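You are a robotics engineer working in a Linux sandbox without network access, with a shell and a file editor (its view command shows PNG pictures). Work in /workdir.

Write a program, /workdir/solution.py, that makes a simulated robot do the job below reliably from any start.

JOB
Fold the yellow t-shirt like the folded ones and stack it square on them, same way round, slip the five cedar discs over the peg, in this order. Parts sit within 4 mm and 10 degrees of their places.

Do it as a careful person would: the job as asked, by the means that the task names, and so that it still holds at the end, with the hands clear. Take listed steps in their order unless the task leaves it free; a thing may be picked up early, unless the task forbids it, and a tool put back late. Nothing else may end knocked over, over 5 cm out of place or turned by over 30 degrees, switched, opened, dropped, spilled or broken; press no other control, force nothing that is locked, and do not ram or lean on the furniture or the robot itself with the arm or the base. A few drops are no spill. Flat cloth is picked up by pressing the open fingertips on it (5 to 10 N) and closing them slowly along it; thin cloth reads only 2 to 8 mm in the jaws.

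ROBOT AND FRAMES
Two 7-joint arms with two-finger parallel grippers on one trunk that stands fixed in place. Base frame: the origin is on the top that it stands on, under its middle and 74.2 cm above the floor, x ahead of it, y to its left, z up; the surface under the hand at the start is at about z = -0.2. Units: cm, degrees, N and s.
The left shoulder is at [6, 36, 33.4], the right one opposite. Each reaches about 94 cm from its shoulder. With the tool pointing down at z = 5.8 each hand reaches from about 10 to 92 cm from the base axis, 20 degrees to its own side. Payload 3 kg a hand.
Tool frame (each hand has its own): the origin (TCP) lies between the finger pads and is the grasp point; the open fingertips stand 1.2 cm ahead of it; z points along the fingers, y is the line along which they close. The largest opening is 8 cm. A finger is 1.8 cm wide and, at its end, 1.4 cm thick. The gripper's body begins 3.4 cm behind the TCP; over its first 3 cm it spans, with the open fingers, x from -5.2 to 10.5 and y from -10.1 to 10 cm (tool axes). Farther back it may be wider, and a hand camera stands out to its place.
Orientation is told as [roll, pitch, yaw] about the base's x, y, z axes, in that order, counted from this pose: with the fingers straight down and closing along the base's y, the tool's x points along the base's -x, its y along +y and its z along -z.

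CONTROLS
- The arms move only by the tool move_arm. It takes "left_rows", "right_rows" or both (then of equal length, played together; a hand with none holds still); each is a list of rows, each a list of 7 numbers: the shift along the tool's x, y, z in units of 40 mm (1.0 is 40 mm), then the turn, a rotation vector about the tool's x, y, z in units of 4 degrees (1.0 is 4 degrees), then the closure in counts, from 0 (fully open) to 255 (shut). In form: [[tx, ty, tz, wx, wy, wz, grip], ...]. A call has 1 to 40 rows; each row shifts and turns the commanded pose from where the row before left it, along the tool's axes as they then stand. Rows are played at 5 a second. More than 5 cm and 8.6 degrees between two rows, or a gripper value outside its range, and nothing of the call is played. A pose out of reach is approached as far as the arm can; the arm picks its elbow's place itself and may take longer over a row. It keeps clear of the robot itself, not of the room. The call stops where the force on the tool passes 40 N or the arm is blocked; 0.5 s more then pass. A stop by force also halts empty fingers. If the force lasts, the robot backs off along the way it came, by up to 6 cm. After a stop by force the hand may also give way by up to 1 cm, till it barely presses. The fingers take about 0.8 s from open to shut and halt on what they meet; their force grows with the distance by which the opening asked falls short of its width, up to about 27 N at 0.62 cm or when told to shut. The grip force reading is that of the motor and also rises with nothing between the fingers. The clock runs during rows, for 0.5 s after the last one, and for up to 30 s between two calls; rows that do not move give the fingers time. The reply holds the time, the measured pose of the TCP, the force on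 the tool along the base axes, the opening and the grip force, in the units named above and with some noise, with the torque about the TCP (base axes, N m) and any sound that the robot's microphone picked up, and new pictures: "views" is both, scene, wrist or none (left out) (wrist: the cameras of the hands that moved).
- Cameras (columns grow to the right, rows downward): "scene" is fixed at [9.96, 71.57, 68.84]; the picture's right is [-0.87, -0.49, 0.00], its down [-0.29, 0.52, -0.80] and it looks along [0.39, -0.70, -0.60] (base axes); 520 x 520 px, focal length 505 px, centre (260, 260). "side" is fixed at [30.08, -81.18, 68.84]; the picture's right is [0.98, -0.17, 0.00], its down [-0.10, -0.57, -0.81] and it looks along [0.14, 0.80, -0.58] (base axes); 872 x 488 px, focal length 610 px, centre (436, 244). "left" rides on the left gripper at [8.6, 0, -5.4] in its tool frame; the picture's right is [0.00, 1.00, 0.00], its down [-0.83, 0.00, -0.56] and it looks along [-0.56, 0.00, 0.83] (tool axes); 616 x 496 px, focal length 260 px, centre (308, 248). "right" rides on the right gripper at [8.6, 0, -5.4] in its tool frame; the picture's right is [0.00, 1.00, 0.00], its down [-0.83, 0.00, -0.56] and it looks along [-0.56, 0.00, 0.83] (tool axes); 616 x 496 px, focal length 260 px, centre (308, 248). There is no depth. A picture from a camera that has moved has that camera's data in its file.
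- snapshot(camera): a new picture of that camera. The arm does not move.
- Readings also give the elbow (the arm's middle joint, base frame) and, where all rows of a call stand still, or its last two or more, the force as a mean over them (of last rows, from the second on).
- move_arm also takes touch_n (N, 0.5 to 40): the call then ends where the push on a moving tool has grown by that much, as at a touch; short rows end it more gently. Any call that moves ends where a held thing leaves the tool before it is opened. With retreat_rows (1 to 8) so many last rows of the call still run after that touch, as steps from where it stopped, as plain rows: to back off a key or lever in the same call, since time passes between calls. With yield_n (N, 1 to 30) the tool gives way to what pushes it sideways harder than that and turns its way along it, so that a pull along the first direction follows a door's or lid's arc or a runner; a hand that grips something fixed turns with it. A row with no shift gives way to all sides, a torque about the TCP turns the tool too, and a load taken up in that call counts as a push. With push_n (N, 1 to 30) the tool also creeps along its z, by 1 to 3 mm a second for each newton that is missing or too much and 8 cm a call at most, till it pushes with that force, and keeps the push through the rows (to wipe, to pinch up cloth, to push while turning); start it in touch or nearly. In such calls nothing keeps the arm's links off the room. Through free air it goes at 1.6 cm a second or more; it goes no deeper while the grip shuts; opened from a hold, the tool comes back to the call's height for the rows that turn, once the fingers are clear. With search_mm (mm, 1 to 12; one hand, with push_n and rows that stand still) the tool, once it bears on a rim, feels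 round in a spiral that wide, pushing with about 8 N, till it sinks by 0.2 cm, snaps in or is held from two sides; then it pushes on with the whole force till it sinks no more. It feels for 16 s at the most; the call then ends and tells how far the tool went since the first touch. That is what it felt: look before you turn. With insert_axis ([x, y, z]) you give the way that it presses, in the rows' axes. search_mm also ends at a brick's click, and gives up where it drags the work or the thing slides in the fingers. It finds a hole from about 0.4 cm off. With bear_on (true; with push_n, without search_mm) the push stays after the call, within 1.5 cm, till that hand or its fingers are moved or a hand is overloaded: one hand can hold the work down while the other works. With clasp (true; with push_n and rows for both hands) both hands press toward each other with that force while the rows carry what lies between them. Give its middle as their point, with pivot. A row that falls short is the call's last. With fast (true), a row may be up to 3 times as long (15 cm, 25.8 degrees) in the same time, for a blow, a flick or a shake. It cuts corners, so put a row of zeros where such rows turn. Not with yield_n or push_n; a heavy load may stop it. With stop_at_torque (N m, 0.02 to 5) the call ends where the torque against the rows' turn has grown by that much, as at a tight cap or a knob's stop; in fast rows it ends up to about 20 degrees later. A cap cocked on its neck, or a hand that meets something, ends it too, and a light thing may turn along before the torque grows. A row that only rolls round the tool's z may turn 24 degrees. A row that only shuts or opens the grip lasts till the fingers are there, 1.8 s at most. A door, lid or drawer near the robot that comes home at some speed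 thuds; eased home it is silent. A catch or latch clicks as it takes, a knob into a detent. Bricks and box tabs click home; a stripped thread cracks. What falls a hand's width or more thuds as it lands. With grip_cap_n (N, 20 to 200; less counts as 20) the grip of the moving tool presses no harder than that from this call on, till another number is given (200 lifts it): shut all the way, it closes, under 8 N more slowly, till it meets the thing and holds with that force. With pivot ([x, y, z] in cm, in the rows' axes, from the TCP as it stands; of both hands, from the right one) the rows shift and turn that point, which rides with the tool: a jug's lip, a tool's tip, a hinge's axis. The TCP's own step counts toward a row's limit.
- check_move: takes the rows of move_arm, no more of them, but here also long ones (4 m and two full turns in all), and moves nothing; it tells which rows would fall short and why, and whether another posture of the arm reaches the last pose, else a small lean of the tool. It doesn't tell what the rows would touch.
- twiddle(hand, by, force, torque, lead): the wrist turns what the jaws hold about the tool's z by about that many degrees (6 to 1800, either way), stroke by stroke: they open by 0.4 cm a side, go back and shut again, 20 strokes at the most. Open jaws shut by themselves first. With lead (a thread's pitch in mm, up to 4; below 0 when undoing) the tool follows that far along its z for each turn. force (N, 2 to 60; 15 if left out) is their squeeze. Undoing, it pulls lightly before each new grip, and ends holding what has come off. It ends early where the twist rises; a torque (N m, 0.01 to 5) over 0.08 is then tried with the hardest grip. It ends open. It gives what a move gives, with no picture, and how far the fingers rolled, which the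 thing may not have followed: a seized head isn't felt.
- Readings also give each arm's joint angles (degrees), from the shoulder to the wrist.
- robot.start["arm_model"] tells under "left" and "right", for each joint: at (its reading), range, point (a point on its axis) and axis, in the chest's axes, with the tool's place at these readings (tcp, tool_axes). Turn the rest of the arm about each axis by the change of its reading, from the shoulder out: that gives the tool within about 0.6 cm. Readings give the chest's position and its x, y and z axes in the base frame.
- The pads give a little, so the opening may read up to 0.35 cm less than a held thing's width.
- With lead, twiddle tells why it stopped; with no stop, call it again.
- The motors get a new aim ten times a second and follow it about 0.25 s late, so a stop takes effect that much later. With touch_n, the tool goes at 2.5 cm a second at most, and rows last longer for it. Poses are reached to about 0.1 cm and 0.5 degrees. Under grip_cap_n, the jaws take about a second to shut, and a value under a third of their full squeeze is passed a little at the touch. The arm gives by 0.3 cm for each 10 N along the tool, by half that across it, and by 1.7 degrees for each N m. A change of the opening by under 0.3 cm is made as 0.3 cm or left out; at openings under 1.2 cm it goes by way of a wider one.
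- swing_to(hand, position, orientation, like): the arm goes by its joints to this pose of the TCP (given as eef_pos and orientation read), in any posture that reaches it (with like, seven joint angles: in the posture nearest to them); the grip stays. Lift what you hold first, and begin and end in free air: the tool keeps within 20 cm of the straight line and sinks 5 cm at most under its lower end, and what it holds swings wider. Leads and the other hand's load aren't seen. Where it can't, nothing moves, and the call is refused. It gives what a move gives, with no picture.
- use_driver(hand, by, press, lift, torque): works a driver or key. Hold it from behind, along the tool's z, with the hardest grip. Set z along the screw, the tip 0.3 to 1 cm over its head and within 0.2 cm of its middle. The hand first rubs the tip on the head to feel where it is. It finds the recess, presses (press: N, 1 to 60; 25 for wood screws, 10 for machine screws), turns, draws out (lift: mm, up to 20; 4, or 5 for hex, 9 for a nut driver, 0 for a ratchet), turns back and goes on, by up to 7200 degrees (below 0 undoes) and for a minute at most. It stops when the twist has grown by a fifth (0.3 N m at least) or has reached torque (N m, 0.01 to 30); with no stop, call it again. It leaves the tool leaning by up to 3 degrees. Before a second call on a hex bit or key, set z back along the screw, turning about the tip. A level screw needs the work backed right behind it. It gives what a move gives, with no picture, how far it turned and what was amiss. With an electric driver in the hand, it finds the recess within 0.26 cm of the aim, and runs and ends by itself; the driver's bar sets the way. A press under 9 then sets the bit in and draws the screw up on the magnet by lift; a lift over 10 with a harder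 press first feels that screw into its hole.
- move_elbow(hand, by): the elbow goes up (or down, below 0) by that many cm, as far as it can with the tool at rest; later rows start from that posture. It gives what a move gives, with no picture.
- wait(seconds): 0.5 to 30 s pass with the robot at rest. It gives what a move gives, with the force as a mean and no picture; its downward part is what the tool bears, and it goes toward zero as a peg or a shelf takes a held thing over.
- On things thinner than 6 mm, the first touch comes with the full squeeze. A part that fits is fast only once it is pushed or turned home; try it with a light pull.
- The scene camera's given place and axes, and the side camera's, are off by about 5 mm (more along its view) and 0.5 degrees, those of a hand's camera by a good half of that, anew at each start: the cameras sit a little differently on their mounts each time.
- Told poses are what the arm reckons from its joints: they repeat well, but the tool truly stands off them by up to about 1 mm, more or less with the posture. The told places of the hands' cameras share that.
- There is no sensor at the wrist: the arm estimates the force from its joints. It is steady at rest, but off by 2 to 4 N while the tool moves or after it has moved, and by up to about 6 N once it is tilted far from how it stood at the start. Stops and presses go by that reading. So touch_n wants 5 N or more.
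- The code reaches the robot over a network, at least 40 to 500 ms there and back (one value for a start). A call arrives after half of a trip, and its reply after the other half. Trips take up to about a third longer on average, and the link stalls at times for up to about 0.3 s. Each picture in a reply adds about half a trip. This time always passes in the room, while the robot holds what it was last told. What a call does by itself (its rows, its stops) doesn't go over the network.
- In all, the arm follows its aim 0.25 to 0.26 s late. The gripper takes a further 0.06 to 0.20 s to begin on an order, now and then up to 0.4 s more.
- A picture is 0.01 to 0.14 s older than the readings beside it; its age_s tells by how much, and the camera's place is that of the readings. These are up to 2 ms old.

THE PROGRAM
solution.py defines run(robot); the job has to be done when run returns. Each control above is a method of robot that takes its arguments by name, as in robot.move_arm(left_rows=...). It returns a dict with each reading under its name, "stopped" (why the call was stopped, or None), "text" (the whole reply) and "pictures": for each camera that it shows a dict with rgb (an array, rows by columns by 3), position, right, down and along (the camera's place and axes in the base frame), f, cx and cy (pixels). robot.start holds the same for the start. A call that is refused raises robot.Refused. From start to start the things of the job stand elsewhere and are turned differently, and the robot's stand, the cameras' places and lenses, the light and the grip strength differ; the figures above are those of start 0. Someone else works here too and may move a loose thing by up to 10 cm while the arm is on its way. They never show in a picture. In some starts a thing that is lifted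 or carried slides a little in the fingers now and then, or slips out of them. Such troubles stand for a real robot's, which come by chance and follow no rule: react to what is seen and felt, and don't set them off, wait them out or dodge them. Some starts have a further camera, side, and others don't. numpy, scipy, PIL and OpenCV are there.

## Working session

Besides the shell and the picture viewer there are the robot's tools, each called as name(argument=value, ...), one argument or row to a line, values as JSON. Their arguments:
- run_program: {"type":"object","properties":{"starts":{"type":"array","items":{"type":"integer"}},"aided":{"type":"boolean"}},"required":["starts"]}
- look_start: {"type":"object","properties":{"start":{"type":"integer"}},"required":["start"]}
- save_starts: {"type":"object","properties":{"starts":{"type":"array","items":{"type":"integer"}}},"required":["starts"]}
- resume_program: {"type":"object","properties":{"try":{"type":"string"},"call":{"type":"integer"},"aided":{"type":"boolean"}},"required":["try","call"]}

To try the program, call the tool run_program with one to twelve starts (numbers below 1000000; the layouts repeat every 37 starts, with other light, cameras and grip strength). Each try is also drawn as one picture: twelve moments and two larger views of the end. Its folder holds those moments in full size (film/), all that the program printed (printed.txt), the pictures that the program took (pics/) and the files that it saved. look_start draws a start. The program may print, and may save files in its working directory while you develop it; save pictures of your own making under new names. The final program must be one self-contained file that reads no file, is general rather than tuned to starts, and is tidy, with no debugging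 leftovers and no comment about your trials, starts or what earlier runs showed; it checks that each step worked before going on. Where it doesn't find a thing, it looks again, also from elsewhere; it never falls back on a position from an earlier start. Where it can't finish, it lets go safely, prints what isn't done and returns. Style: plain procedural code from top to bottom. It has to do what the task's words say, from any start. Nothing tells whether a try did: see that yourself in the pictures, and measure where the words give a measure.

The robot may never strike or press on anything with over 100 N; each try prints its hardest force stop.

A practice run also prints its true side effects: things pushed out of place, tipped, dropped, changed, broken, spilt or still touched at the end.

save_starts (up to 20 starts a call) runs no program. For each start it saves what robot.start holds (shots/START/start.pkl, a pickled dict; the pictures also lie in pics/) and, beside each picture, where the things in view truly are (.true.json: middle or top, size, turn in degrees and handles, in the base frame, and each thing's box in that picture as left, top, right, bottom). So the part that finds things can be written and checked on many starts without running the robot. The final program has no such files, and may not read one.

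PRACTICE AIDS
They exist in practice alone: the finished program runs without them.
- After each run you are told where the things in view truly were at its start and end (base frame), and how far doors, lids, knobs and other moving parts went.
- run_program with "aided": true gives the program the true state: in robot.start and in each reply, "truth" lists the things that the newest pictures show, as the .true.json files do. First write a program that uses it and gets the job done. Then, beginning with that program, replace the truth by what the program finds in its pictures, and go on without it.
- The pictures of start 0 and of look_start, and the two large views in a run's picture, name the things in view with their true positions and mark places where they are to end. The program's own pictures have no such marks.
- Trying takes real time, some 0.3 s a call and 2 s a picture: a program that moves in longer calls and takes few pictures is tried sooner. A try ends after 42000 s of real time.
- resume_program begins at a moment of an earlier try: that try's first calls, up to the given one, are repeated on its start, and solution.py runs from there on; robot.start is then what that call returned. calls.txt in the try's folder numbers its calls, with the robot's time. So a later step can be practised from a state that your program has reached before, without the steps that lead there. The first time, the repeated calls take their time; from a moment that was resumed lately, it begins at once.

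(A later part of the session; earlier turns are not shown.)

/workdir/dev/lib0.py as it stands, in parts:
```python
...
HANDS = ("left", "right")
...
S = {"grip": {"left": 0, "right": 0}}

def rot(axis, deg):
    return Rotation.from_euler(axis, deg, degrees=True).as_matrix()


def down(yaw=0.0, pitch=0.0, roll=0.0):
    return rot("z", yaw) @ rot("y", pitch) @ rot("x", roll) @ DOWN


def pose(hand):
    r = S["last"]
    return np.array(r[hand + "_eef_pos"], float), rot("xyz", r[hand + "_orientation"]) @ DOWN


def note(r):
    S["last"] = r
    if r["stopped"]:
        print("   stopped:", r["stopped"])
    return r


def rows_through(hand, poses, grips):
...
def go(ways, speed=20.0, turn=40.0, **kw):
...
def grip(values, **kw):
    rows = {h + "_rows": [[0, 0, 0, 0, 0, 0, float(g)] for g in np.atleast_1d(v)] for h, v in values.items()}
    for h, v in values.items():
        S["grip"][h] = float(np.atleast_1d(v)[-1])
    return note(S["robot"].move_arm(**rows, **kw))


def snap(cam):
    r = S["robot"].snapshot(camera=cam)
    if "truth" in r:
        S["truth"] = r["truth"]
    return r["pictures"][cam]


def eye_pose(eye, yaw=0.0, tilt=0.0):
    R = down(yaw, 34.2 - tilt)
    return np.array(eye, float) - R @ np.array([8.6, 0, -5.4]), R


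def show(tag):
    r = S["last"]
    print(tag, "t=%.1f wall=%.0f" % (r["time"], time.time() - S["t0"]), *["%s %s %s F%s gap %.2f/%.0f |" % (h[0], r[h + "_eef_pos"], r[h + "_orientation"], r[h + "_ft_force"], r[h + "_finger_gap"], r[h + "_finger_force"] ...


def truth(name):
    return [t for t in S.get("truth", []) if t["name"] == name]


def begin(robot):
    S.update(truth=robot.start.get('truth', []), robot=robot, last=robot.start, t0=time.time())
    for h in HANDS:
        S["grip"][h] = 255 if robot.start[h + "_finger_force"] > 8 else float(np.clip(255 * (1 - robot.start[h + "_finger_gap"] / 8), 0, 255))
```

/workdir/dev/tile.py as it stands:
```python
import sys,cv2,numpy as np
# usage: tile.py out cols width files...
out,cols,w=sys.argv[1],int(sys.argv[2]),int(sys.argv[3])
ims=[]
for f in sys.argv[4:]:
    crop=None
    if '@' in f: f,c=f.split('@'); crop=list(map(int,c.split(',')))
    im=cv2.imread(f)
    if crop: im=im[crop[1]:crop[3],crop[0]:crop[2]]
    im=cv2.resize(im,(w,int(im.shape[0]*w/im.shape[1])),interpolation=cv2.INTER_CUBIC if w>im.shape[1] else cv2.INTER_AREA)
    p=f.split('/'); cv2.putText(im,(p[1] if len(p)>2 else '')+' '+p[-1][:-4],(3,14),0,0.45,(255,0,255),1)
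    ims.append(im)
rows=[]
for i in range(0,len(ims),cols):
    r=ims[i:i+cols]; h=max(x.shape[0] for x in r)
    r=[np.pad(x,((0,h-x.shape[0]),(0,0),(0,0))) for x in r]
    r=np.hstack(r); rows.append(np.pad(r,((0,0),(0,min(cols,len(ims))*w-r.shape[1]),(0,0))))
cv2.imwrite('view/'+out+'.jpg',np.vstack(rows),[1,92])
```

run_program(
  starts=[7,8,12,19],
  aided=true,
)

```text
start 7: the program ran to its end; ended at 40 s after 8 calls; force stops 0; side effects: gw tee is still touched; picture: runs/005_start7/film.png
truly, at the start (base frame, cm): yellow t-shirt middle [51.5, -28.5, 3.0], its own corners (two of the hem, then the upper outer ends) [[48.6, -30.3, 0.7], [51.2, -30.4, 0.0], [58.9, -35.8, 0.0], [46.8, -19.3, 0.1]], the middle of its top edge [55.4, -26.0, 0.1], 22% lying open; cedar disc middle [24.1, 9.0, 1.5], turned -98.0 degrees; cedar disc middle [24.1, 14.4, 1.5], turned 87.0 degrees; cedar disc middle [24.9, 19.6, 1.5], turned -101.0 degrees; cedar disc middle [24.9, 27.6, 1.5], turned 87.0 degrees; cedar disc middle [26.9, 33.3, 1.5], turned 163.0 degrees; orange towel middle [60.6, 51.5, 2.4], its own corners [[61.4, 59.5, 0.4], [50.7, 50.1, 1.4], [69.3, 46.0, 0.2], [57.6, 57.7, 5.3]], 24% lying open; folded green t-shirt middle [52.3, 24.5, 3.8], turned 88.0 degrees; folded blue t-shirt middle [52.4, 25.4, 1.7], turned 86.0 degrees; washing board middle [48.3, 25.2, 4.7], turned 87.0 degrees
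truly, at the end (base frame, cm): yellow t-shirt middle [52.5, -46.6, 34.1], its own corners (two of the hem, then the upper outer ends) [[47.8, -48.2, 15.6], [47.7, -52.3, 31.4], [52.5, -50.5, 50.6], [52.0, -43.1, 13.5]], the middle of its top edge [56.6, -48.9, 30.6], 11% lying open; cedar disc middle [24.1, 9.0, 1.5], turned -98.0 degrees; cedar disc middle [24.1, 14.4, 1.5], turned 87.0 degrees; cedar disc middle [24.9, 19.6, 1.5], turned -101.0 degrees; cedar disc middle [24.9, 27.6, 1.5], turned 87.0 degrees; cedar disc middle [26.9, 33.3, 1.5], turned 163.0 degrees
wall start 18452.593814611435
down t=5.5 wall=11 l [46.35, -18.71, 5.39] [0.1, 0.0, -53.8] F[0.0, 1.3, 1.1] gap 4.58/0 | r [58.31, -35.03, 1.94] [0.0, 0.0, 126.3] F[-0.5, 0.5, 0.6] gap 4.58/0 |
pinch t=13.9 wall=119 l [46.44, -18.81, 1.35] [0.0, -0.3, -53.8] F[0.7, 0.3, 6.7] gap 0.00/28 | r [58.42, -34.94, 1.66] [-0.1, 0.3, 126.3] F[-1.2, 0.5, 7.4] gap 0.80/7 |
lift t=15.1 wall=136 l [46.53, -18.93, 2.62] [0.1, 0.0, -53.8] F[0.0, 0.6, -0.9] gap 0.00/28 | r [58.19, -35.05, 4.71] [0.0, 0.3, 126.3] F[0.4, -0.7, 1.2] gap 0.73/6 |
[{'name': 'yellow t-shirt', 'centre': [51.1, -28.6, 3.3], 'corners': [[59.8, -37.4, 4.3], [58.7, -20.9, 0.4], [40.0, -23.2, 1.5], [46.7, -36.4, 0.4]], 'top_z': 9.4, 'own_corners': [[48.5, -30.3, 0.6], [51.2, -30.4, 0.1], [58.8, -36.1, 3.3], [46.3, -19.5, 0.0]], 'lies_open': 0.21, 'neck': [55.4, -26.0, 0.1]}]
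spread t=40.0 wall=362 l [55.88, 14.79, 51.95] [-0.2, -0.1, -93.0] F[1.1, -1.1, -1.1] gap 0.00/28 | r [52.64, -49.26, 51.99] [0.2, 0.0, 87.1] F[-0.1, -0.4, 0.8] gap 0.73/5 |
[{'name': 'yellow t-shirt', 'centre': [52.5, -46.6, 34.1], 'corners': [[60.1, -44.1, 25.3], [48.0, -39.4, 20.6], [45.7, -51.1, 24.4], [60.8, -49.5, 27.1]], 'top_z': 53.5, 'own_corners': [[47.7, -48.2, 15.6], [47.7, -52.3, 31.4], [52.5, -50.5, 50.6], [52.0, -43.2, 13.5]], 'lies_open': 0.11, 'neck': [56.6, -49.0, 30.6]}]
wall end 18819.460468530655

start 8: the program ran to its end; ended at 35 s after 8 calls; force stops 0; side effects: none; picture: runs/005_start8/film.png
truly, at the start (base frame, cm): yellow t-shirt middle [48.5, -39.3, 2.2], its own corners (two of the hem, then the upper outer ends) [[46.1, -41.6, -0.1], [48.7, -41.2, -0.8], [57.4, -44.8, -0.8], [42.0, -31.3, -0.7]], the middle of its top edge [51.8, -35.9, -0.7], 22% lying open; cedar disc middle [21.9, -2.9, 0.7], turned -28.0 degrees; cedar disc middle [23.1, 5.2, 0.7], turned 92.0 degrees; cedar disc middle [22.9, 11.8, 0.7], turned 92.0 degrees; cedar disc middle [22.7, 18.3, 0.7], turned 92.0 degrees; cedar disc middle [22.4, 24.9, 0.7], turned 92.0 degrees; folded green t-shirt middle [50.3, 17.7, 3.0], turned 93.0 degrees; folded blue t-shirt middle [50.3, 18.5, 0.9], turned 91.0 degrees; orange towel middle [56.2, 45.3, 1.6], its own corners [[56.2, 53.3, -0.4], [46.4, 43.1, 0.6], [65.3, 40.6, -0.6], [52.6, 51.2, 4.5]], 24% lying open; washing board middle [46.2, 18.1, 3.9], turned 92.0 degrees
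truly, at the end (base frame, cm): yellow t-shirt middle [48.5, -39.3, 2.2], its own corners (two of the hem, then the upper outer ends) [[46.1, -41.6, -0.1], [48.7, -41.2, -0.8], [57.4, -44.8, -0.8], [42.0, -31.3, -0.7]], the middle of its top edge [51.8, -35.9, -0.7], 22% lying open; cedar disc middle [21.9, -2.9, 0.7], turned -28.0 degrees; cedar disc middle [23.1, 5.2, 0.7], turned 92.0 degrees; cedar disc middle [22.9, 11.8, 0.7], turned 92.0 degrees; cedar disc middle [22.7, 18.3, 0.7], turned 92.0 degrees; cedar disc middle [22.4, 24.9, 0.7], turned 92.0 degrees
wall start 18453.864161491394
down t=5.6 wall=4 l [39.82, -29.32, 9.03] [0.2, 0.1, -41.0] F[-0.4, -0.1, 0.0] gap 4.61/0 | r [56.66, -44.17, 7.77] [0.1, 0.1, 138.9] F[-1.5, 0.1, 3.1] gap 4.61/0 |
pinch t=8.9 wall=7 l [39.83, -29.29, 7.16] [0.2, 0.0, -41.4] F[1.4, -0.9, 0.7] gap 0.00/33 | r [56.64, -44.14, 7.06] [0.1, 0.1, 138.8] F[-0.8, 1.6, 3.3] gap 0.00/33 |
lift t=9.7 wall=8 l [39.96, -29.46, 7.33] [0.2, 0.0, -41.4] F[0.4, -0.8, 1.7] gap 0.00/34 | r [56.62, -44.14, 9.13] [0.1, 0.2, 138.8] F[-1.0, 0.1, 3.8] gap 0.00/33 |
[{'name': 'yellow t-shirt', 'centre': [48.5, -39.3, 2.2], 'corners': [[59.3, -45.9, -0.7], [55.0, -31.0, -0.8], [36.4, -36.3, 1.0], [41.4, -44.9, 6.5]], 'top_z': 9.2, 'own_corners': [[46.1, -41.6, -0.1], [48.7, -41.2, -0.8], [57.4, -44.8, -0.8], [42.0, -31.3, -0.7]], 'lies_open': 0.22, 'neck': [51.8, -35.9, -0.7]}]
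spread t=34.2 wall=24 l [54.4, 8.55, 51.03] [0.2, 0.0, -87.7] F[0.2, -1.2, 0.5] gap 0.00/33 | r [56.91, -55.76, 51.09] [0.1, -0.3, 92.2] F[0.5, 0.2, 3.1] gap 0.00/33 |
[{'name': 'yellow t-shirt', 'centre': [48.5, -39.3, 2.2], 'corners': [[59.3, -45.9, -0.7], [55.0, -31.0, -0.8], [36.4, -36.3, 1.0], [41.4, -44.9, 6.5]], 'top_z': 9.2, 'own_corners': [[46.1, -41.6, -0.1], [48.7, -41.2, -0.8], [57.4, -44.8, -0.8], [42.0, -31.3, -0.7]], 'lies_open': 0.22, 'neck': [51.8, -35.9, -0.7]}]
wall end 18479.72527050972

start 12: the program ran to its end; ended at 15 s after 8 calls; force stops 0; side effects: gw tee is still touched; picture: runs/005_start12/film.png
truly, at the start (base frame, cm): yellow t-shirt middle [47.8, -36.9, 3.1], its own corners (two of the hem, then the upper outer ends) [[44.5, -37.3, 0.8], [46.8, -38.5, 0.1], [51.6, -46.6, 0.1], [47.4, -26.6, 0.2]], the middle of its top edge [52.5, -36.2, 0.2], 22% lying open; cedar disc middle [17.1, -5.1, 1.6], turned 95.0 degrees; cedar disc middle [16.6, 1.5, 1.6], turned 95.0 degrees; cedar disc middle [14.2, 8.0, 1.6], turned 91.0 degrees; cedar disc middle [13.2, 14.0, 1.6], turned 175.0 degrees; cedar disc middle [11.2, 20.6, 1.3], turned 9.0 degrees; folded green t-shirt middle [43.1, 15.3, 3.9], turned 96.0 degrees; folded blue t-shirt middle [43.2, 16.1, 1.8], turned 93.0 degrees; washing board middle [39.0, 15.4, 4.8], turned 95.0 degrees; orange towel middle [47.8, 43.1, 2.5], its own corners [[47.5, 51.1, 0.5], [38.2, 40.4, 1.5], [57.2, 38.8, 0.3], [43.9, 48.8, 5.4]], 24% lying open
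truly, at the end (base frame, cm): yellow t-shirt middle [47.9, -38.5, 5.3], its own corners (two of the hem, then the upper outer ends) [[44.4, -37.9, 0.5], [47.2, -39.6, 0.1], [51.9, -49.3, 12.5], [47.4, -26.6, 0.2]], the middle of its top edge [52.7, -36.3, 0.2], 21% lying open; cedar disc middle [17.1, -5.1, 1.6], turned 95.0 degrees; cedar disc middle [16.6, 1.5, 1.6], turned 95.0 degrees; cedar disc middle [14.2, 8.0, 1.6], turned 91.0 degrees; cedar disc middle [13.2, 14.0, 1.6], turned 175.0 degrees; cedar disc middle [11.2, 20.6, 1.3], turned 9.0 degrees; folded green t-shirt middle [43.1, 15.3, 3.9], turned 96.0 degrees; folded blue t-shirt middle [43.2, 16.1, 1.8], turned 93.0 degrees; washing board middle [39.0, 15.4, 4.8], turned 95.0 degrees; cedar board middle [16.0, 8.1, 0.4], turned 95.0 degrees
wall start 18454.393272161484
down t=4.6 wall=9 l [47.23, -26.09, 5.12] [-0.1, -0.1, -78.1] F[0.6, -0.1, 0.3] gap 4.61/0 | r [51.44, -45.66, 2.03] [-0.1, -0.1, 101.9] F[0.1, 1.3, 1.2] gap 4.61/0 |
pinch t=7.9 wall=45 l [47.27, -26.11, 2.89] [-0.1, -0.2, -78.1] F[0.7, -1.1, 1.1] gap 0.00/27 | r [51.47, -45.65, 1.8] [-0.3, 0.1, 101.8] F[0.6, 0.7, 6.3] gap 0.61/27 |
lift t=8.7 wall=58 l [47.3, -26.11, 3.1] [-0.1, -0.2, -78.0] F[-0.1, -0.5, 0.6] gap 0.00/27 | r [51.33, -45.64, 4.82] [0.0, 0.1, 101.7] F[-1.2, -0.3, -0.9] gap 0.61/27 |
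[{'name': 'yellow t-shirt', 'centre': [47.5, -36.8, 3.4], 'corners': [[57.6, -33.0, 0.5], [39.7, -27.3, 1.6], [40.3, -42.1, 0.5], [52.2, -48.4, 4.6]], 'top_z': 9.5, 'own_corners': [[44.4, -37.3, 0.7], [46.8, -38.5, 0.1], [51.5, -46.9, 3.1], [47.4, -26.6, 0.2]], 'lies_open': 0.21, 'neck': [52.5, -36.2, 0.2]}]
   stopped: stopped in row 4 (left hand): the force on the tool changed by as much as was asked; the commanded pose now lies on the row's line, as far along as the tool got
spread t=14.6 wall=131 l [47.36, -19.76, 12.94] [0.2, 0.1, -79.5] F[-0.8, -1.4, -1.4] gap 0.00/27 | r [51.77, -48.08, 14.22] [-0.1, 0.1, 100.8] F[-2.2, 0.5, -1.8] gap 0.61/27 |
[{'name': 'yellow t-shirt', 'centre': [47.9, -38.5, 5.3], 'corners': [[58.0, -34.2, 0.1], [39.8, -27.4, 1.4], [40.1, -42.1, 0.3], [52.6, -50.8, 14.0]], 'top_z': 15.7, 'own_corners': [[44.4, -37.9, 0.5], [47.2, -39.6, 0.1], [51.9, -49.3, 12.5], [47.4, -26.6, 0.2]], 'lies_open': 0.21, 'neck': [52.7, -36.3, 0.2]}]
wall end 18594.316458940506

start 19: the program ran to its end; ended at 36 s after 8 calls; force stops 0; side effects: gw tee is still touched; picture: runs/005_start19/film.png
truly, at the start (base frame, cm): yellow t-shirt middle [50.2, -35.5, 2.2], its own corners (two of the hem, then the upper outer ends) [[47.1, -36.6, -0.1], [49.6, -37.3, -0.8], [56.1, -44.1, -0.8], [47.5, -25.5, -0.7]], the middle of its top edge [54.6, -33.8, -0.7], 22% lying open; cedar disc middle [14.6, -11.0, 0.4], turned -139.0 degrees; cedar disc middle [15.6, -4.7, 0.7], turned 14.0 degrees; cedar disc middle [13.2, 7.1, 0.7], turned 31.0 degrees; cedar disc middle [14.7, 12.9, 0.7], turned 98.0 degrees; cedar disc middle [12.0, 21.6, 0.7], turned 129.0 degrees; folded green t-shirt middle [42.2, 15.3, 3.0], turned 100.0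 degrees; folded blue t-shirt middle [42.2, 16.2, 0.9], turned 97.0 degrees; washing board middle [38.1, 15.2, 3.9], turned 98.0 degrees
truly, at the end (base frame, cm): yellow t-shirt middle [56.1, -54.4, 31.5], its own corners (two of the hem, then the upper outer ends) [[55.2, -57.6, 13.5], [57.9, -61.8, 27.7], [56.2, -60.5, 39.5], [54.7, -48.3, 11.9]], the middle of its top edge [58.1, -57.6, 27.9], 12% lying open; cedar disc middle [14.6, -11.0, 0.4], turned -139.0 degrees; cedar disc middle [15.6, -4.7, 0.7], turned 14.0 degrees; cedar disc middle [13.2, 7.1, 0.7], turned 31.0 degrees; cedar disc middle [14.7, 12.9, 0.7], turned 98.0 degrees; cedar disc middle [12.0, 21.6, 0.7], turned 129.0 degrees
wall start 18454.156648159027
down t=4.5 wall=7 l [47.06, -24.7, 4.94] [0.1, 0.1, -65.1] F[-0.1, 3.2, 2.3] gap 4.61/0 | r [55.64, -43.21, 4.45] [0.0, 0.0, 114.7] F[-0.1, 0.5, 0.5] gap 4.61/0 |
pinch t=10.2 wall=60 l [47.08, -24.61, 2.71] [0.1, 0.0, -65.1] F[1.3, 1.2, 2.9] gap 0.00/25 | r [55.74, -43.25, 1.03] [-0.1, 0.0, 114.7] F[-2.8, -0.1, 6.3] gap 0.25/21 |
lift t=11.1 wall=72 l [47.14, -24.72, 3.13] [0.1, 0.0, -65.1] F[1.4, 1.4, 1.0] gap 0.00/25 | r [55.64, -43.2, 4.07] [0.0, 0.0, 114.6] F[0.5, 0.3, -0.5] gap 0.25/21 |
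[{'name': 'yellow t-shirt', 'centre': [50.1, -35.5, 2.2], 'corners': [[59.5, -30.6, -0.8], [40.3, -27.8, 0.9], [41.1, -37.3, 6.3], [57.3, -46.1, -0.7]], 'top_z': 8.9, 'own_corners': [[47.1, -36.6, -0.1], [49.6, -37.3, -0.8], [56.1, -44.1, -0.8], [47.5, -25.5, -0.7]], 'lies_open': 0.22, 'neck': [54.6, -33.8, -0.7]}]
spread t=35.1 wall=221 l [47.56, 6.43, 51.17] [-0.2, 0.2, -82.0] F[1.1, 1.1, 1.1] gap 0.00/25 | r [56.36, -57.01, 51.19] [0.0, 0.2, 98.1] F[-0.5, 0.2, -0.8] gap 0.25/21 |
[{'name': 'yellow t-shirt', 'centre': [56.1, -54.4, 31.5], 'corners': [[64.9, -57.1, 40.1], [59.2, -45.9, 17.2], [47.5, -50.4, 21.2], [57.5, -62.2, 29.9]], 'top_z': 50.9, 'own_corners': [[55.3, -57.5, 13.5], [57.9, -61.9, 27.7], [56.2, -60.5, 39.6], [54.7, -48.2, 11.9]], 'lies_open': 0.12, 'neck': [58.1, -57.6, 27.9]}]
wall end 18681.637749910355
```

```bash
cd /workdir; python3 dev/tile.py a 3 620 $(ls runs/005_start7/pics/*.png | tail -3) $(ls runs/005_start19/pics/*.png | tail -3); cat runs/005_start12/calls.txt
```

```text
1 4.6 s move_arm
2 7.9 s move_arm
3 8.7 s move_arm
4 8.9 s snapshot
5 14.6 s move_arm
6 14.8 s snapshot
7 15.0 s snapshot
8 15.2 s snapshot
```

View /workdir/view/a.jpg

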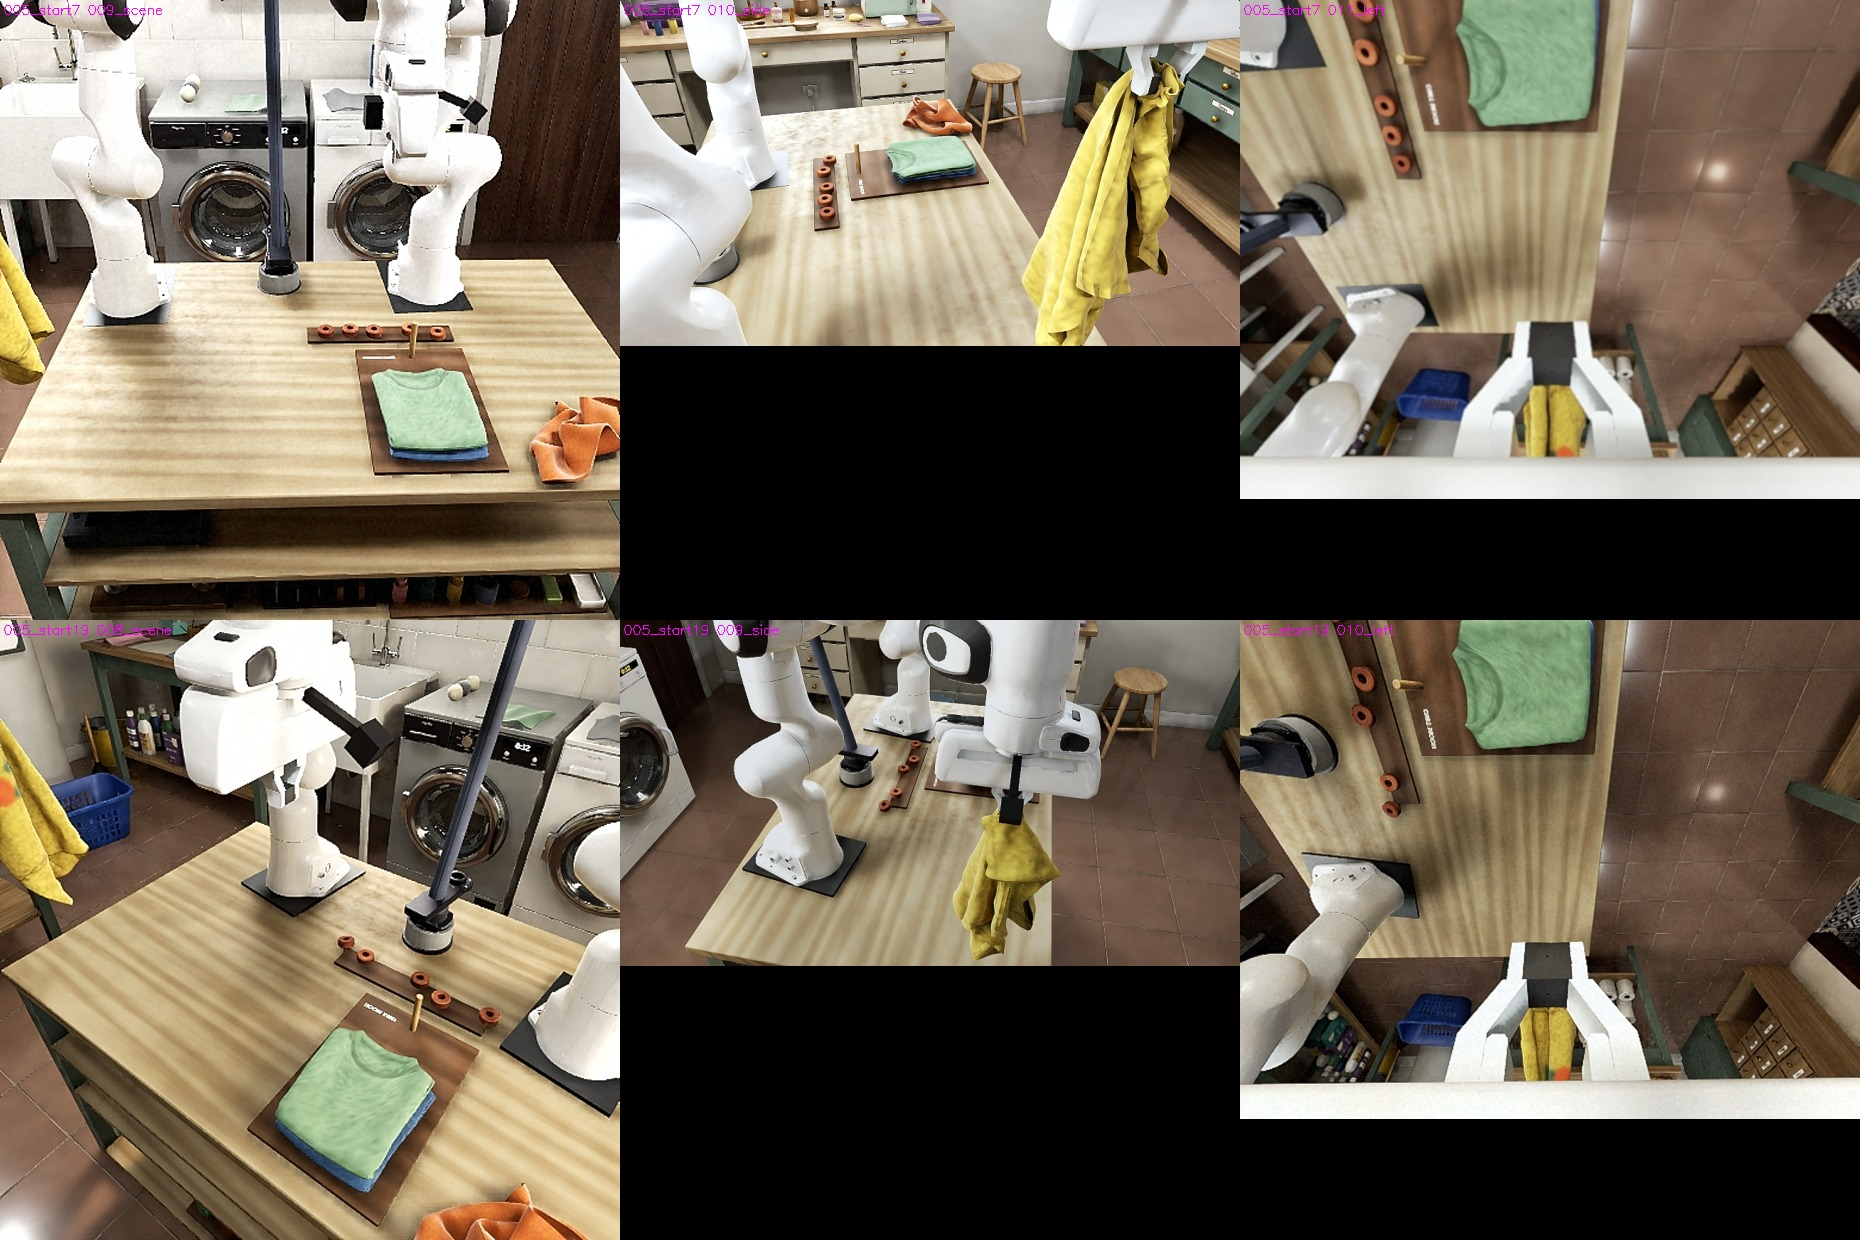

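```bash
cd /workdir; python3 - <<'E'
s=open('dev/lib0.py').read()
s=s.replace('''    if r["stopped"]:
        print("   stopped:", r["stopped"])
''','''    extra = r["text"].split("chest axes:")[-1].split("\\n")[1:]
    if extra or r["stopped"]:
        print("   remark:", extra, r["stopped"] if not extra else "")
''')
s=s.replace('''def rot(axis''','''import os, builtins
START = int(os.getcwd().split("start")[-1].split("_")[0]) if "_start" in os.getcwd() else -1


def print(*a):
    with open("log.txt", "a") as f:
        builtins.print(*a, file=f)


def rot(axis''',1)
open('dev/lib0.py','w').write(s)
E
cat > dev/e3.py <<'E'

def check(ways):
    rows = {h + "_rows": rows_through(h, [(np.array(a[0], float), a[1]) for a in w], [0] * len(w)) for h, w in ways.items()}
    try:
        r = S["robot"].check_move(**rows)
    except Exception as e:
        return "EXC " + str(e)
    return r["text"] + str([k for k in r])


def probe(robot):
    go({"left": [([50, 40, 30], down())], "right": [([50, -36, 20], down())]})
    for r in (32, 28, 25, 22, 19, 16):
        for pitch in (0, 20, 40):
            for yaw in (0, 90, 170):
                print("near", r, pitch, yaw, check({"right": [([50, -36, 15], down(yaw)), ([6 + r, -36, 1.2], rot("y", pitch) @ down(yaw))]}))
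    for x, y in ((45, -20), (45, 10)):
        for tilt in (0, 15, 30, 45):
            for yl, yr in ((-90, 90), (0, 0), (90, -90)):
                RL, RR = rot("x", -tilt) @ down(yl), rot("x", tilt) @ down(yr)
                ds = [50, 36, 32, 28, 24, 20, 16, 12, 8, 4]
                print("pair", x, y, tilt, yl, check({"left": [([x, y + d / 2, 25], RL) for d in ds], "right": [([x, y - d / 2, 25], RR) for d in ds]}))
    for h, P in (("right", (7, -15)), ("right", (8, -9)), ("right", (11, -3)), ("left", (8, 7)), ("left", (8, 20)), ("right", (8, 20)), ("left", (12, 21.6))):
        for yaw in (0, 60, 90, 120, 179, -120, -90, -60):
            print("disc", h, P, yaw, check({h: [([40, P[1] + (20 if h == "left" else -20), 25], down(yaw)), ([35, P[1], 15], down(yaw)), ([*P, 10], down(yaw)), ([*P, 1.8], down(yaw))]}))


def run(robot):
    begin(robot)
    if START == 0:
        return probe(robot)
    sh = truth("yellow t-shirt")[0]
    wb = truth("washing board")[0]
    z0 = wb["foot_top_z"][0]
    ty = wb["yaw"] - 90
    T = lambda x, y, z: np.array([*wb["centre"][:2], z0]) + rot("z", ty) @ np.array([x, y, z])
    A, B = np.array(sh["own_corners"][2]), np.array(sh["own_corners"][3])
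    u = B - A; u[2] = 0; u /= np.linalg.norm(u)
    ang = np.degrees(np.arctan2(u[1], u[0]))
    A = A + u * 0.5; B = B - u * 0.5
    tl = {7: 20, 25: 30, 33: 20, 18: 30}[START]
    RL, RR = down(ang - 180, -tl), down(ang, -tl)
    at = lambda P, h: [P[0], P[1], z0 + h]
    g = 140
    go({"right": [(at(A, 15), down(ang / 2), g), (at(A, 12), RR), (at(A, 1.8), RR)], "left": [(at(B + 20 * u, 20), RL, g), (at(B + 5 * u, 12), RL), (at(B, 1.8), RL)]})
    show("down")
    r = grip({h: [g, g, g, 170, 200, 230, 255, 255] for h in HANDS}, push_n=7)
    show("pinch")
    snap("left"); snap("right")
    RL, RR = down(ty - 90, -30), down(ty + 90, -30)
    go({"right": [(at(A, 12), None), (T(12, -42 - 17, 50), RR)], "left": [(at(B, 12), None), (T(12, -42 + 17, 50), RL)]})
    show("lift")
    go({"right": [(T(12, -42 - 30, 50), RR)], "left": [(T(12, -42 + 30, 50), RL)]}, touch_n=5)
    show("spread")
    snap("scene"); snap("side"); snap("left"); print(truth("yellow t-shirt"))
    w = np.linalg.norm(pose("left")[0] - pose("right")[0]) / 2 - 0.5
    pts = [(12, 44), (12, 52), (12, 44), (12, 52), (22, 44), (22, 38), (-16, 3)]
    go({"right": [(T(x, -42 - w, z), RR) for x, z in pts], "left": [(T(x, -42 + w, z), RL) for x, z in pts]}, speed=24)
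    show("laid")
    grip({h: [100] for h in HANDS})
    go({"right": [(T(-16, -42 - w - 4, 12), RR), (T(0, -70, 35), down(ty + 45)), eye_pose(T(0, -42, 50), ty, 8)], "left": [(T(-16, -42 + w + 4, 12), RL), (T(0, 0, 35), RL), (T(0, 10, 35), RL)]})
    grip({h: [0] for h in HANDS})
    snap("scene"); snap("side"); snap("right"); print(truth("yellow t-shirt"))
    show("end")
E
cat dev/lib0.py dev/e3.py > solution.py
```

```text
(no output)
```

run_program(
  starts=[0,7,25,33,18],
  aided=true,
)

```text
start 0: the program ran to its end; ended at 26 s after 135 calls; force stops 0; side effects: none; picture: runs/006_start0/film.png
truly, at the start (base frame, cm): yellow t-shirt middle [60.0, -36.0, 2.8], its own corners (two of the hem, then the upper outer ends) [[56.8, -37.1, 0.6], [59.3, -37.8, -0.1], [65.7, -44.7, -0.1], [57.5, -26.0, -0.1]], the middle of its top edge [64.4, -34.4, 0.0], 21% lying open; cedar disc middle [30.3, -2.8, 1.2], turned 84.0 degrees; cedar disc middle [28.7, 7.2, 1.4], turned 96.0 degrees; cedar disc middle [28.0, 13.8, 1.4], turned 96.0 degrees; cedar disc middle [27.4, 20.4, 1.4], turned 96.0 degrees; cedar disc middle [22.7, 29.6, 1.1], turned 67.0 degrees; folded green t-shirt middle [55.0, 21.5, 3.7], turned 97.0 degrees; folded blue t-shirt middle [55.0, 22.4, 1.6], turned 94.0 degrees; washing board middle [50.8, 21.6, 4.6], turned 96.0 degrees; orange towel middle [59.0, 49.4, 2.3], its own corners [[58.5, 57.5, 0.3], [49.4, 46.6, 1.3], [68.5, 45.3, 0.1], [55.1, 55.1, 5.1]], 24% lying open; cedar board middle [28.0, 13.8, 0.2], turned 96.0 degrees
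truly, at the end (base frame, cm): yellow t-shirt middle [60.0, -36.0, 2.8], its own corners (two of the hem, then the upper outer ends) [[56.8, -37.1, 0.6], [59.3, -37.8, -0.1], [65.7, -44.7, -0.1], [57.5, -26.0, -0.1]], the middle of its top edge [64.4, -34.4, 0.0], 21% lying open; cedar disc middle [30.3, -2.8, 1.2], turned 84.0 degrees; cedar disc middle [28.7, 7.2, 1.4], turned 96.0 degrees; cedar disc middle [28.0, 13.8, 1.4], turned 96.0 degrees; cedar disc middle [27.4, 20.4, 1.4], turned 96.0 degrees; cedar disc middle [22.7, 29.6, 1.1], turned 67.0 degrees; orange towel middle [59.0, 49.4, 2.3], its own corners [[58.5, 57.5, 0.3], [49.4, 46.6, 1.3], [68.5, 45.3, 0.1], [55.1, 55.1, 5.1]], 24% lying open; folded green t-shirt middle [55.0, 21.5, 3.7], turned 97.0 degrees; folded blue t-shirt middle [55.0, 22.4, 1.6], turned 94.0 degrees; washing board middle [50.8, 21.6, 4.6], turned 96.0 degrees

start 7: the program ran to its end; ended at 36 s after 16 calls; force stops 0; side effects: none; picture: runs/006_start7/film.png
truly, at the start (base frame, cm): yellow t-shirt middle [51.5, -28.5, 3.0], its own corners (two of the hem, then the upper outer ends) [[48.6, -30.3, 0.7], [51.2, -30.4, 0.0], [58.9, -35.8, 0.0], [46.8, -19.3, 0.1]], the middle of its top edge [55.4, -26.0, 0.1], 22% lying open; cedar disc middle [24.1, 9.0, 1.5], turned -98.0 degrees; cedar disc middle [24.1, 14.4, 1.5], turned 87.0 degrees; cedar disc middle [24.9, 19.6, 1.5], turned -101.0 degrees; cedar disc middle [24.9, 27.6, 1.5], turned 87.0 degrees; cedar disc middle [26.9, 33.3, 1.5], turned 163.0 degrees; orange towel middle [60.6, 51.5, 2.4], its own corners [[61.4, 59.5, 0.4], [50.7, 50.1, 1.4], [69.3, 46.0, 0.2], [57.6, 57.7, 5.3]], 24% lying open; folded green t-shirt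 middle [52.3, 24.5, 3.8], turned 88.0 degrees; folded blue t-shirt middle [52.4, 25.4, 1.7], turned 86.0 degrees; washing board middle [48.3, 25.2, 4.7], turned 87.0 degrees
truly, at the end (base frame, cm): yellow t-shirt middle [36.1, -20.0, 0.6], its own corners (two of the hem, then the upper outer ends) [[55.6, -12.6, 0.1], [46.3, -40.6, 1.1], [29.2, -37.7, 0.0], [31.5, 6.2, 0.9]], the middle of its top edge [41.6, -16.6, 0.5], 60% lying open; cedar disc middle [24.1, 9.0, 1.5], turned -98.0 degrees; cedar disc middle [24.1, 14.4, 1.5], turned 87.0 degrees; cedar disc middle [24.9, 19.6, 1.5], turned -101.0 degrees; cedar disc middle [24.9, 27.6, 1.5], turned 87.0 degrees; cedar disc middle [26.9, 33.3, 1.5], turned 163.0 degrees; folded green t-shirt middle [52.3, 24.5, 3.8], turned 88.0 degrees; folded blue t-shirt middle [52.4, 25.4, 1.7], turned 86.0 degrees; washing board middle [48.3, 25.2, 4.7], turned 87.0 degrees; orange towel middle [60.6, 51.5, 2.4], its own corners [[61.4, 59.5, 0.4], [50.7, 50.1, 1.4], [69.3, 46.0, 0.2], [57.6, 57.7, 5.3]], 24% lying open; cedar board middle [24.5, 21.0, 0.3], turned 87.0 degrees

start 25: the program ran to its end; ended at 32 s after 16 calls; force stops 0; side effects: none; picture: runs/006_start25/film.png
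truly, at the start (base frame, cm): yellow t-shirt middle [52.3, -33.7, 2.5], its own corners (two of the hem, then the upper outer ends) [[49.7, -35.9, 0.3], [52.4, -35.6, -0.4], [60.8, -39.7, -0.5], [46.3, -25.3, -0.4]], the middle of its top edge [55.8, -30.6, -0.4], 21% lying open; cedar disc middle [21.9, -1.6, 1.0], turned 113.0 degrees; cedar disc middle [22.9, 5.2, 1.0], turned 92.0 degrees; cedar disc middle [22.6, 11.8, 1.0], turned 92.0 degrees; cedar disc middle [19.1, 18.1, 0.9], turned -18.0 degrees; cedar disc middle [22.1, 25.0, 1.0], turned 92.0 degrees; folded green t-shirt middle [50.0, 17.9, 3.3], turned 93.0 degrees; folded blue t-shirt middle [50.0, 18.7, 1.2], turned 91.0 degrees; washing board middle [45.9, 18.2, 4.2], turned 92.0 degrees; orange towel middle [55.7, 45.5, 1.9], its own corners [[55.7, 53.5, -0.1], [46.0, 43.2, 0.9], [64.9, 40.8, -0.3], [52.1, 51.4, 4.8]], 24% lying open
truly, at the end (base frame, cm): yellow t-shirt middle [37.5, -30.4, 0.1], its own corners (two of the hem, then the upper outer ends) [[55.3, -19.1, 0.0], [49.4, -46.4, -0.4], [32.6, -48.1, -0.5], [28.9, -6.4, 0.5]], the middle of its top edge [42.9, -26.3, 0.0], 58% lying open; cedar disc middle [21.9, -1.6, 1.0], turned 113.0 degrees; cedar disc middle [22.9, 5.2, 1.0], turned 92.0 degrees; cedar disc middle [22.6, 11.8, 1.0], turned 92.0 degrees; cedar disc middle [19.1, 18.1, 0.9], turned -18.0 degrees; cedar disc middle [22.1, 25.0, 1.0], turned 92.0 degrees; folded green t-shirt middle [50.0, 17.9, 3.3], turned 93.0 degrees; folded blue t-shirt middle [50.0, 18.7, 1.2], turned 91.0 degrees; washing board middle [45.9, 18.2, 4.2], turned 92.0 degrees; orange towel middle [55.7, 45.5, 1.9], its own corners [[55.7, 53.5, -0.1], [46.0, 43.2, 0.9], [64.9, 40.8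, -0.3], [52.1, 51.4, 4.8]], 24% lying open; cedar board middle [22.6, 11.8, -0.2], turned 92.0 degrees

start 33: the program ran to its end; ended at 34 s after 16 calls; force stops 0; side effects: none; picture: runs/006_start33/film.png
truly, at the start (base frame, cm): yellow t-shirt middle [58.4, -26.4, 2.5], its own corners (two of the hem, then the upper outer ends) [[55.3, -27.6, 0.3], [57.8, -28.2, -0.4], [64.5, -34.8, -0.4], [55.4, -16.4, -0.4]], the middle of its top edge [62.7, -24.5, -0.4], 21% lying open; cedar disc middle [29.1, 6.8, 1.1], turned 94.0 degrees; cedar disc middle [25.1, 13.3, 0.8], turned 57.0 degrees; cedar disc middle [26.6, 22.5, 1.1], turned 117.0 degrees; cedar disc middle [25.3, 29.4, 1.1], turned 72.0 degrees; cedar disc middle [28.3, 35.7, 1.1], turned 11.0 degrees; folded green t-shirt middle [55.5, 26.7, 3.4], turned 95.0 degrees; folded blue t-shirt middle [55.5, 27.6, 1.3], turned 92.0 degrees; washing board middle [51.4, 27.0, 4.3], turned 94.0 degrees; cedar board middle [28.3, 19.9, -0.1], turned 94.0 degrees; orange towel middle [60.5, 54.5, 1.9], its own corners [[60.3, 62.5, -0.1], [50.8, 52.0, 0.9], [69.8, 50.0, -0.3], [56.7, 60.3, 4.8]], 24% lying open
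truly, at the end (base frame, cm): yellow t-shirt middle [45.2, -20.2, 0.3], its own corners (two of the hem, then the upper outer ends) [[64.5, -10.9, -0.4], [56.8, -38.9, 0.1], [39.5, -37.4, -0.4], [36.8, 4.8, 0.6]], the middle of its top edge [50.7, -15.9, 0.0], 59% lying open; cedar disc middle [29.1, 6.8, 1.1], turned 94.0 degrees; cedar disc middle [25.1, 13.3, 0.8], turned 57.0 degrees; cedar disc middle [26.6, 22.5, 1.1], turned 117.0 degrees; cedar disc middle [25.3, 29.4, 1.1], turned 72.0 degrees; cedar disc middle [28.3, 35.7, 1.1], turned 11.0 degrees; folded green t-shirt middle [55.5, 26.7, 3.4], turned 95.0 degrees; folded blue t-shirt middle [55.5, 27.6, 1.3], turned 92.0 degrees; washing board middle [51.4, 27.0, 4.3], turned 94.0 degrees; orange towel middle [60.5, 54.5, 1.9], its own corners [[60.3, 62.5, -0.1], [50.8, 52.0, 0.9], [69.8, 50.0, -0.3], [56.7, 60.3, 4.8]], 24% lying open; cedar board middle [28.3, 19.9, -0.1], turned 94.0 degrees

start 18: the program ran to its end; ended at 37 s after 16 calls; force stops 0; side effects: none; picture: runs/006_start18/film.png
truly, at the start (base frame, cm): yellow t-shirt middle [49.2, -25.8, 3.0], its own corners (two of the hem, then the upper outer ends) [[46.1, -27.1, 0.8], [48.7, -27.6, 0.1], [55.5, -34.0, 0.1], [45.9, -15.9, 0.1]], the middle of its top edge [53.5, -23.8, 0.1], 21% lying open; cedar disc middle [23.6, 11.5, 1.6], turned 81.0 degrees; cedar disc middle [24.7, 18.0, 1.6], turned 81.0 degrees; cedar disc middle [23.4, 24.4, 1.6], turned 46.0 degrees; cedar disc middle [26.8, 31.1, 1.6], turned 81.0 degrees; cedar disc middle [25.6, 38.4, 1.6], turned -21.0 degrees; orange towel middle [65.0, 50.9, 2.5], its own corners [[66.6, 58.8, 0.5], [55.0, 50.6, 1.4], [73.1, 44.4,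 0.3], [62.6, 57.4, 5.3]], 24% lying open; folded green t-shirt middle [53.8, 25.0, 3.9], turned 82.0 degrees; folded blue t-shirt middle [54.0, 25.8, 1.8], turned 79.0 degrees; washing board middle [49.8, 26.1, 4.8], turned 81.0 degrees
truly, at the end (base frame, cm): yellow t-shirt middle [34.3, -16.0, 0.7], its own corners (two of the hem, then the upper outer ends) [[52.9, -12.9, 0.2], [40.9, -37.9, 1.1], [29.0, -32.8, 0.1], [34.6, 10.2, 1.0]], the middle of its top edge [40.4, -13.8, 0.6], 60% lying open; cedar disc middle [23.6, 11.5, 1.6], turned 81.0 degrees; cedar disc middle [24.7, 18.0, 1.6], turned 81.0 degrees; cedar disc middle [23.4, 24.4, 1.6], turned 46.0 degrees; cedar disc middle [26.8, 31.1, 1.6], turned 81.0 degrees; cedar disc middle [25.6, 38.4, 1.6], turned -21.0 degrees; cedar board middle [25.8, 24.5, 0.4], turned 81.0 degrees; washing board middle [49.8, 26.1, 4.8], turned 81.0 degrees; folded green t-shirt middle [53.8, 25.0, 3.9], turned 82.0 degrees; folded blue t-shirt middle [54.0, 25.8, 1.8], turned 79.0 degrees
```

```bash
cd /workdir; cat runs/006_start25/log.txt | cut -c1-420; python3 dev/tile.py a 3 620 $(ls runs/006_start25/pics/*.png | tail -8) $(for s in 7 33 18; do ls runs/006_start$s/pics/*.png | tail -1; done)
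```

```text
down t=5.6 wall=8 l [46.53, -25.67, 1.33] [0.2, -29.8, -44.8] F[0.9, -2.3, -0.7] gap 3.60/0 | r [60.5, -39.34, 1.22] [-0.1, -30.0, 135.2] F[4.1, -0.9, 16.0] gap 3.63/1 |
pinch t=8.9 wall=48 l [46.84, -26.08, 1.13] [-0.3, -30.3, -44.8] F[1.7, -1.3, 8.4] gap 0.26/20 | r [60.52, -39.3, 1.32] [-0.2, -30.2, 135.3] F[1.3, -0.3, 6.8] gap 0.53/22 |
lift t=13.2 wall=93 l [58.75, -6.46, 48.96] [0.1, -29.5, -87.9] F[-1.5, -2.3, -1.8] gap 0.23/21 | r [59.86, -40.11, 49.25] [-0.1, -30.0, 92.2] F[1.4, -1.3, -0.6] gap 0.49/22 |
   remark: ["stopped in row 3 (right hand): the force on the tool changed by as much as was asked; the commanded pose now lies on the row's line, as far along as the tool got"] 
spread t=16.8 wall=127 l [58.42, -0.47, 49.04] [-0.2, -29.8, -87.9] F[0.7, -3.4, -1.0] gap 0.23/20 | r [60.02, -46.3, 49.27] [0.0, -29.8, 92.3] F[0.1, 1.4, 0.9] gap 0.49/22 |
[{'name': 'yellow t-shirt', 'centre': [58.9, -28.2, 41.1], 'corners': [[58.3, 0.7, 48.6], [58.0, 0.7, 47.8], [55.0, -45.1, 27.4], [60.5, -48.9, 48.1]], 'top_z': 50.0, 'own_corners': [[57.7, -19.0, 21.7], [56.1, -45.4, 27.5], [59.2, -47.4, 46.6], [58.4, -0.6, 47.7]], 'lies_open': 0.16, 'neck': [61.2, -24.2, 37.4]}]
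laid t=23.1 wall=207 l [30.95, -2.04, 2.39] [0.3, -30.2, -88.2] F[0.6, -1.3, -1.2] gap 0.23/20 | r [32.09, -46.58, 2.45] [0.0, -29.9, 91.5] F[0.0, 1.8, 1.6] gap 0.49/22 |
[{'name': 'yellow t-shirt', 'centre': [37.5, -30.4, 0.1], 'corners': [[55.4, -18.2, 0.8], [28.3, -6.0, 0.5], [30.2, -48.1, 1.3], [51.3, -46.2, 0.1]], 'top_z': 2.4, 'own_corners': [[55.3, -19.1, 0.0], [49.4, -46.4, -0.4], [32.6, -48.1, -0.5], [28.9, -6.4, 0.5]], 'lies_open': 0.58, 'neck': [42.9, -26.3, 0.0]}]
end t=30.7 wall=231 l [45.51, 28.18, 34.4] [-0.2, -30.1, -87.8] F[0.5, -2.2, -1.8] gap 7.99/0 | r [52.78, -23.76, 40.81] [0.3, 26.1, 2.2] F[-0.2, -1.3, 1.4] gap 7.99/0 |
```

View /workdir/view/a.jpg

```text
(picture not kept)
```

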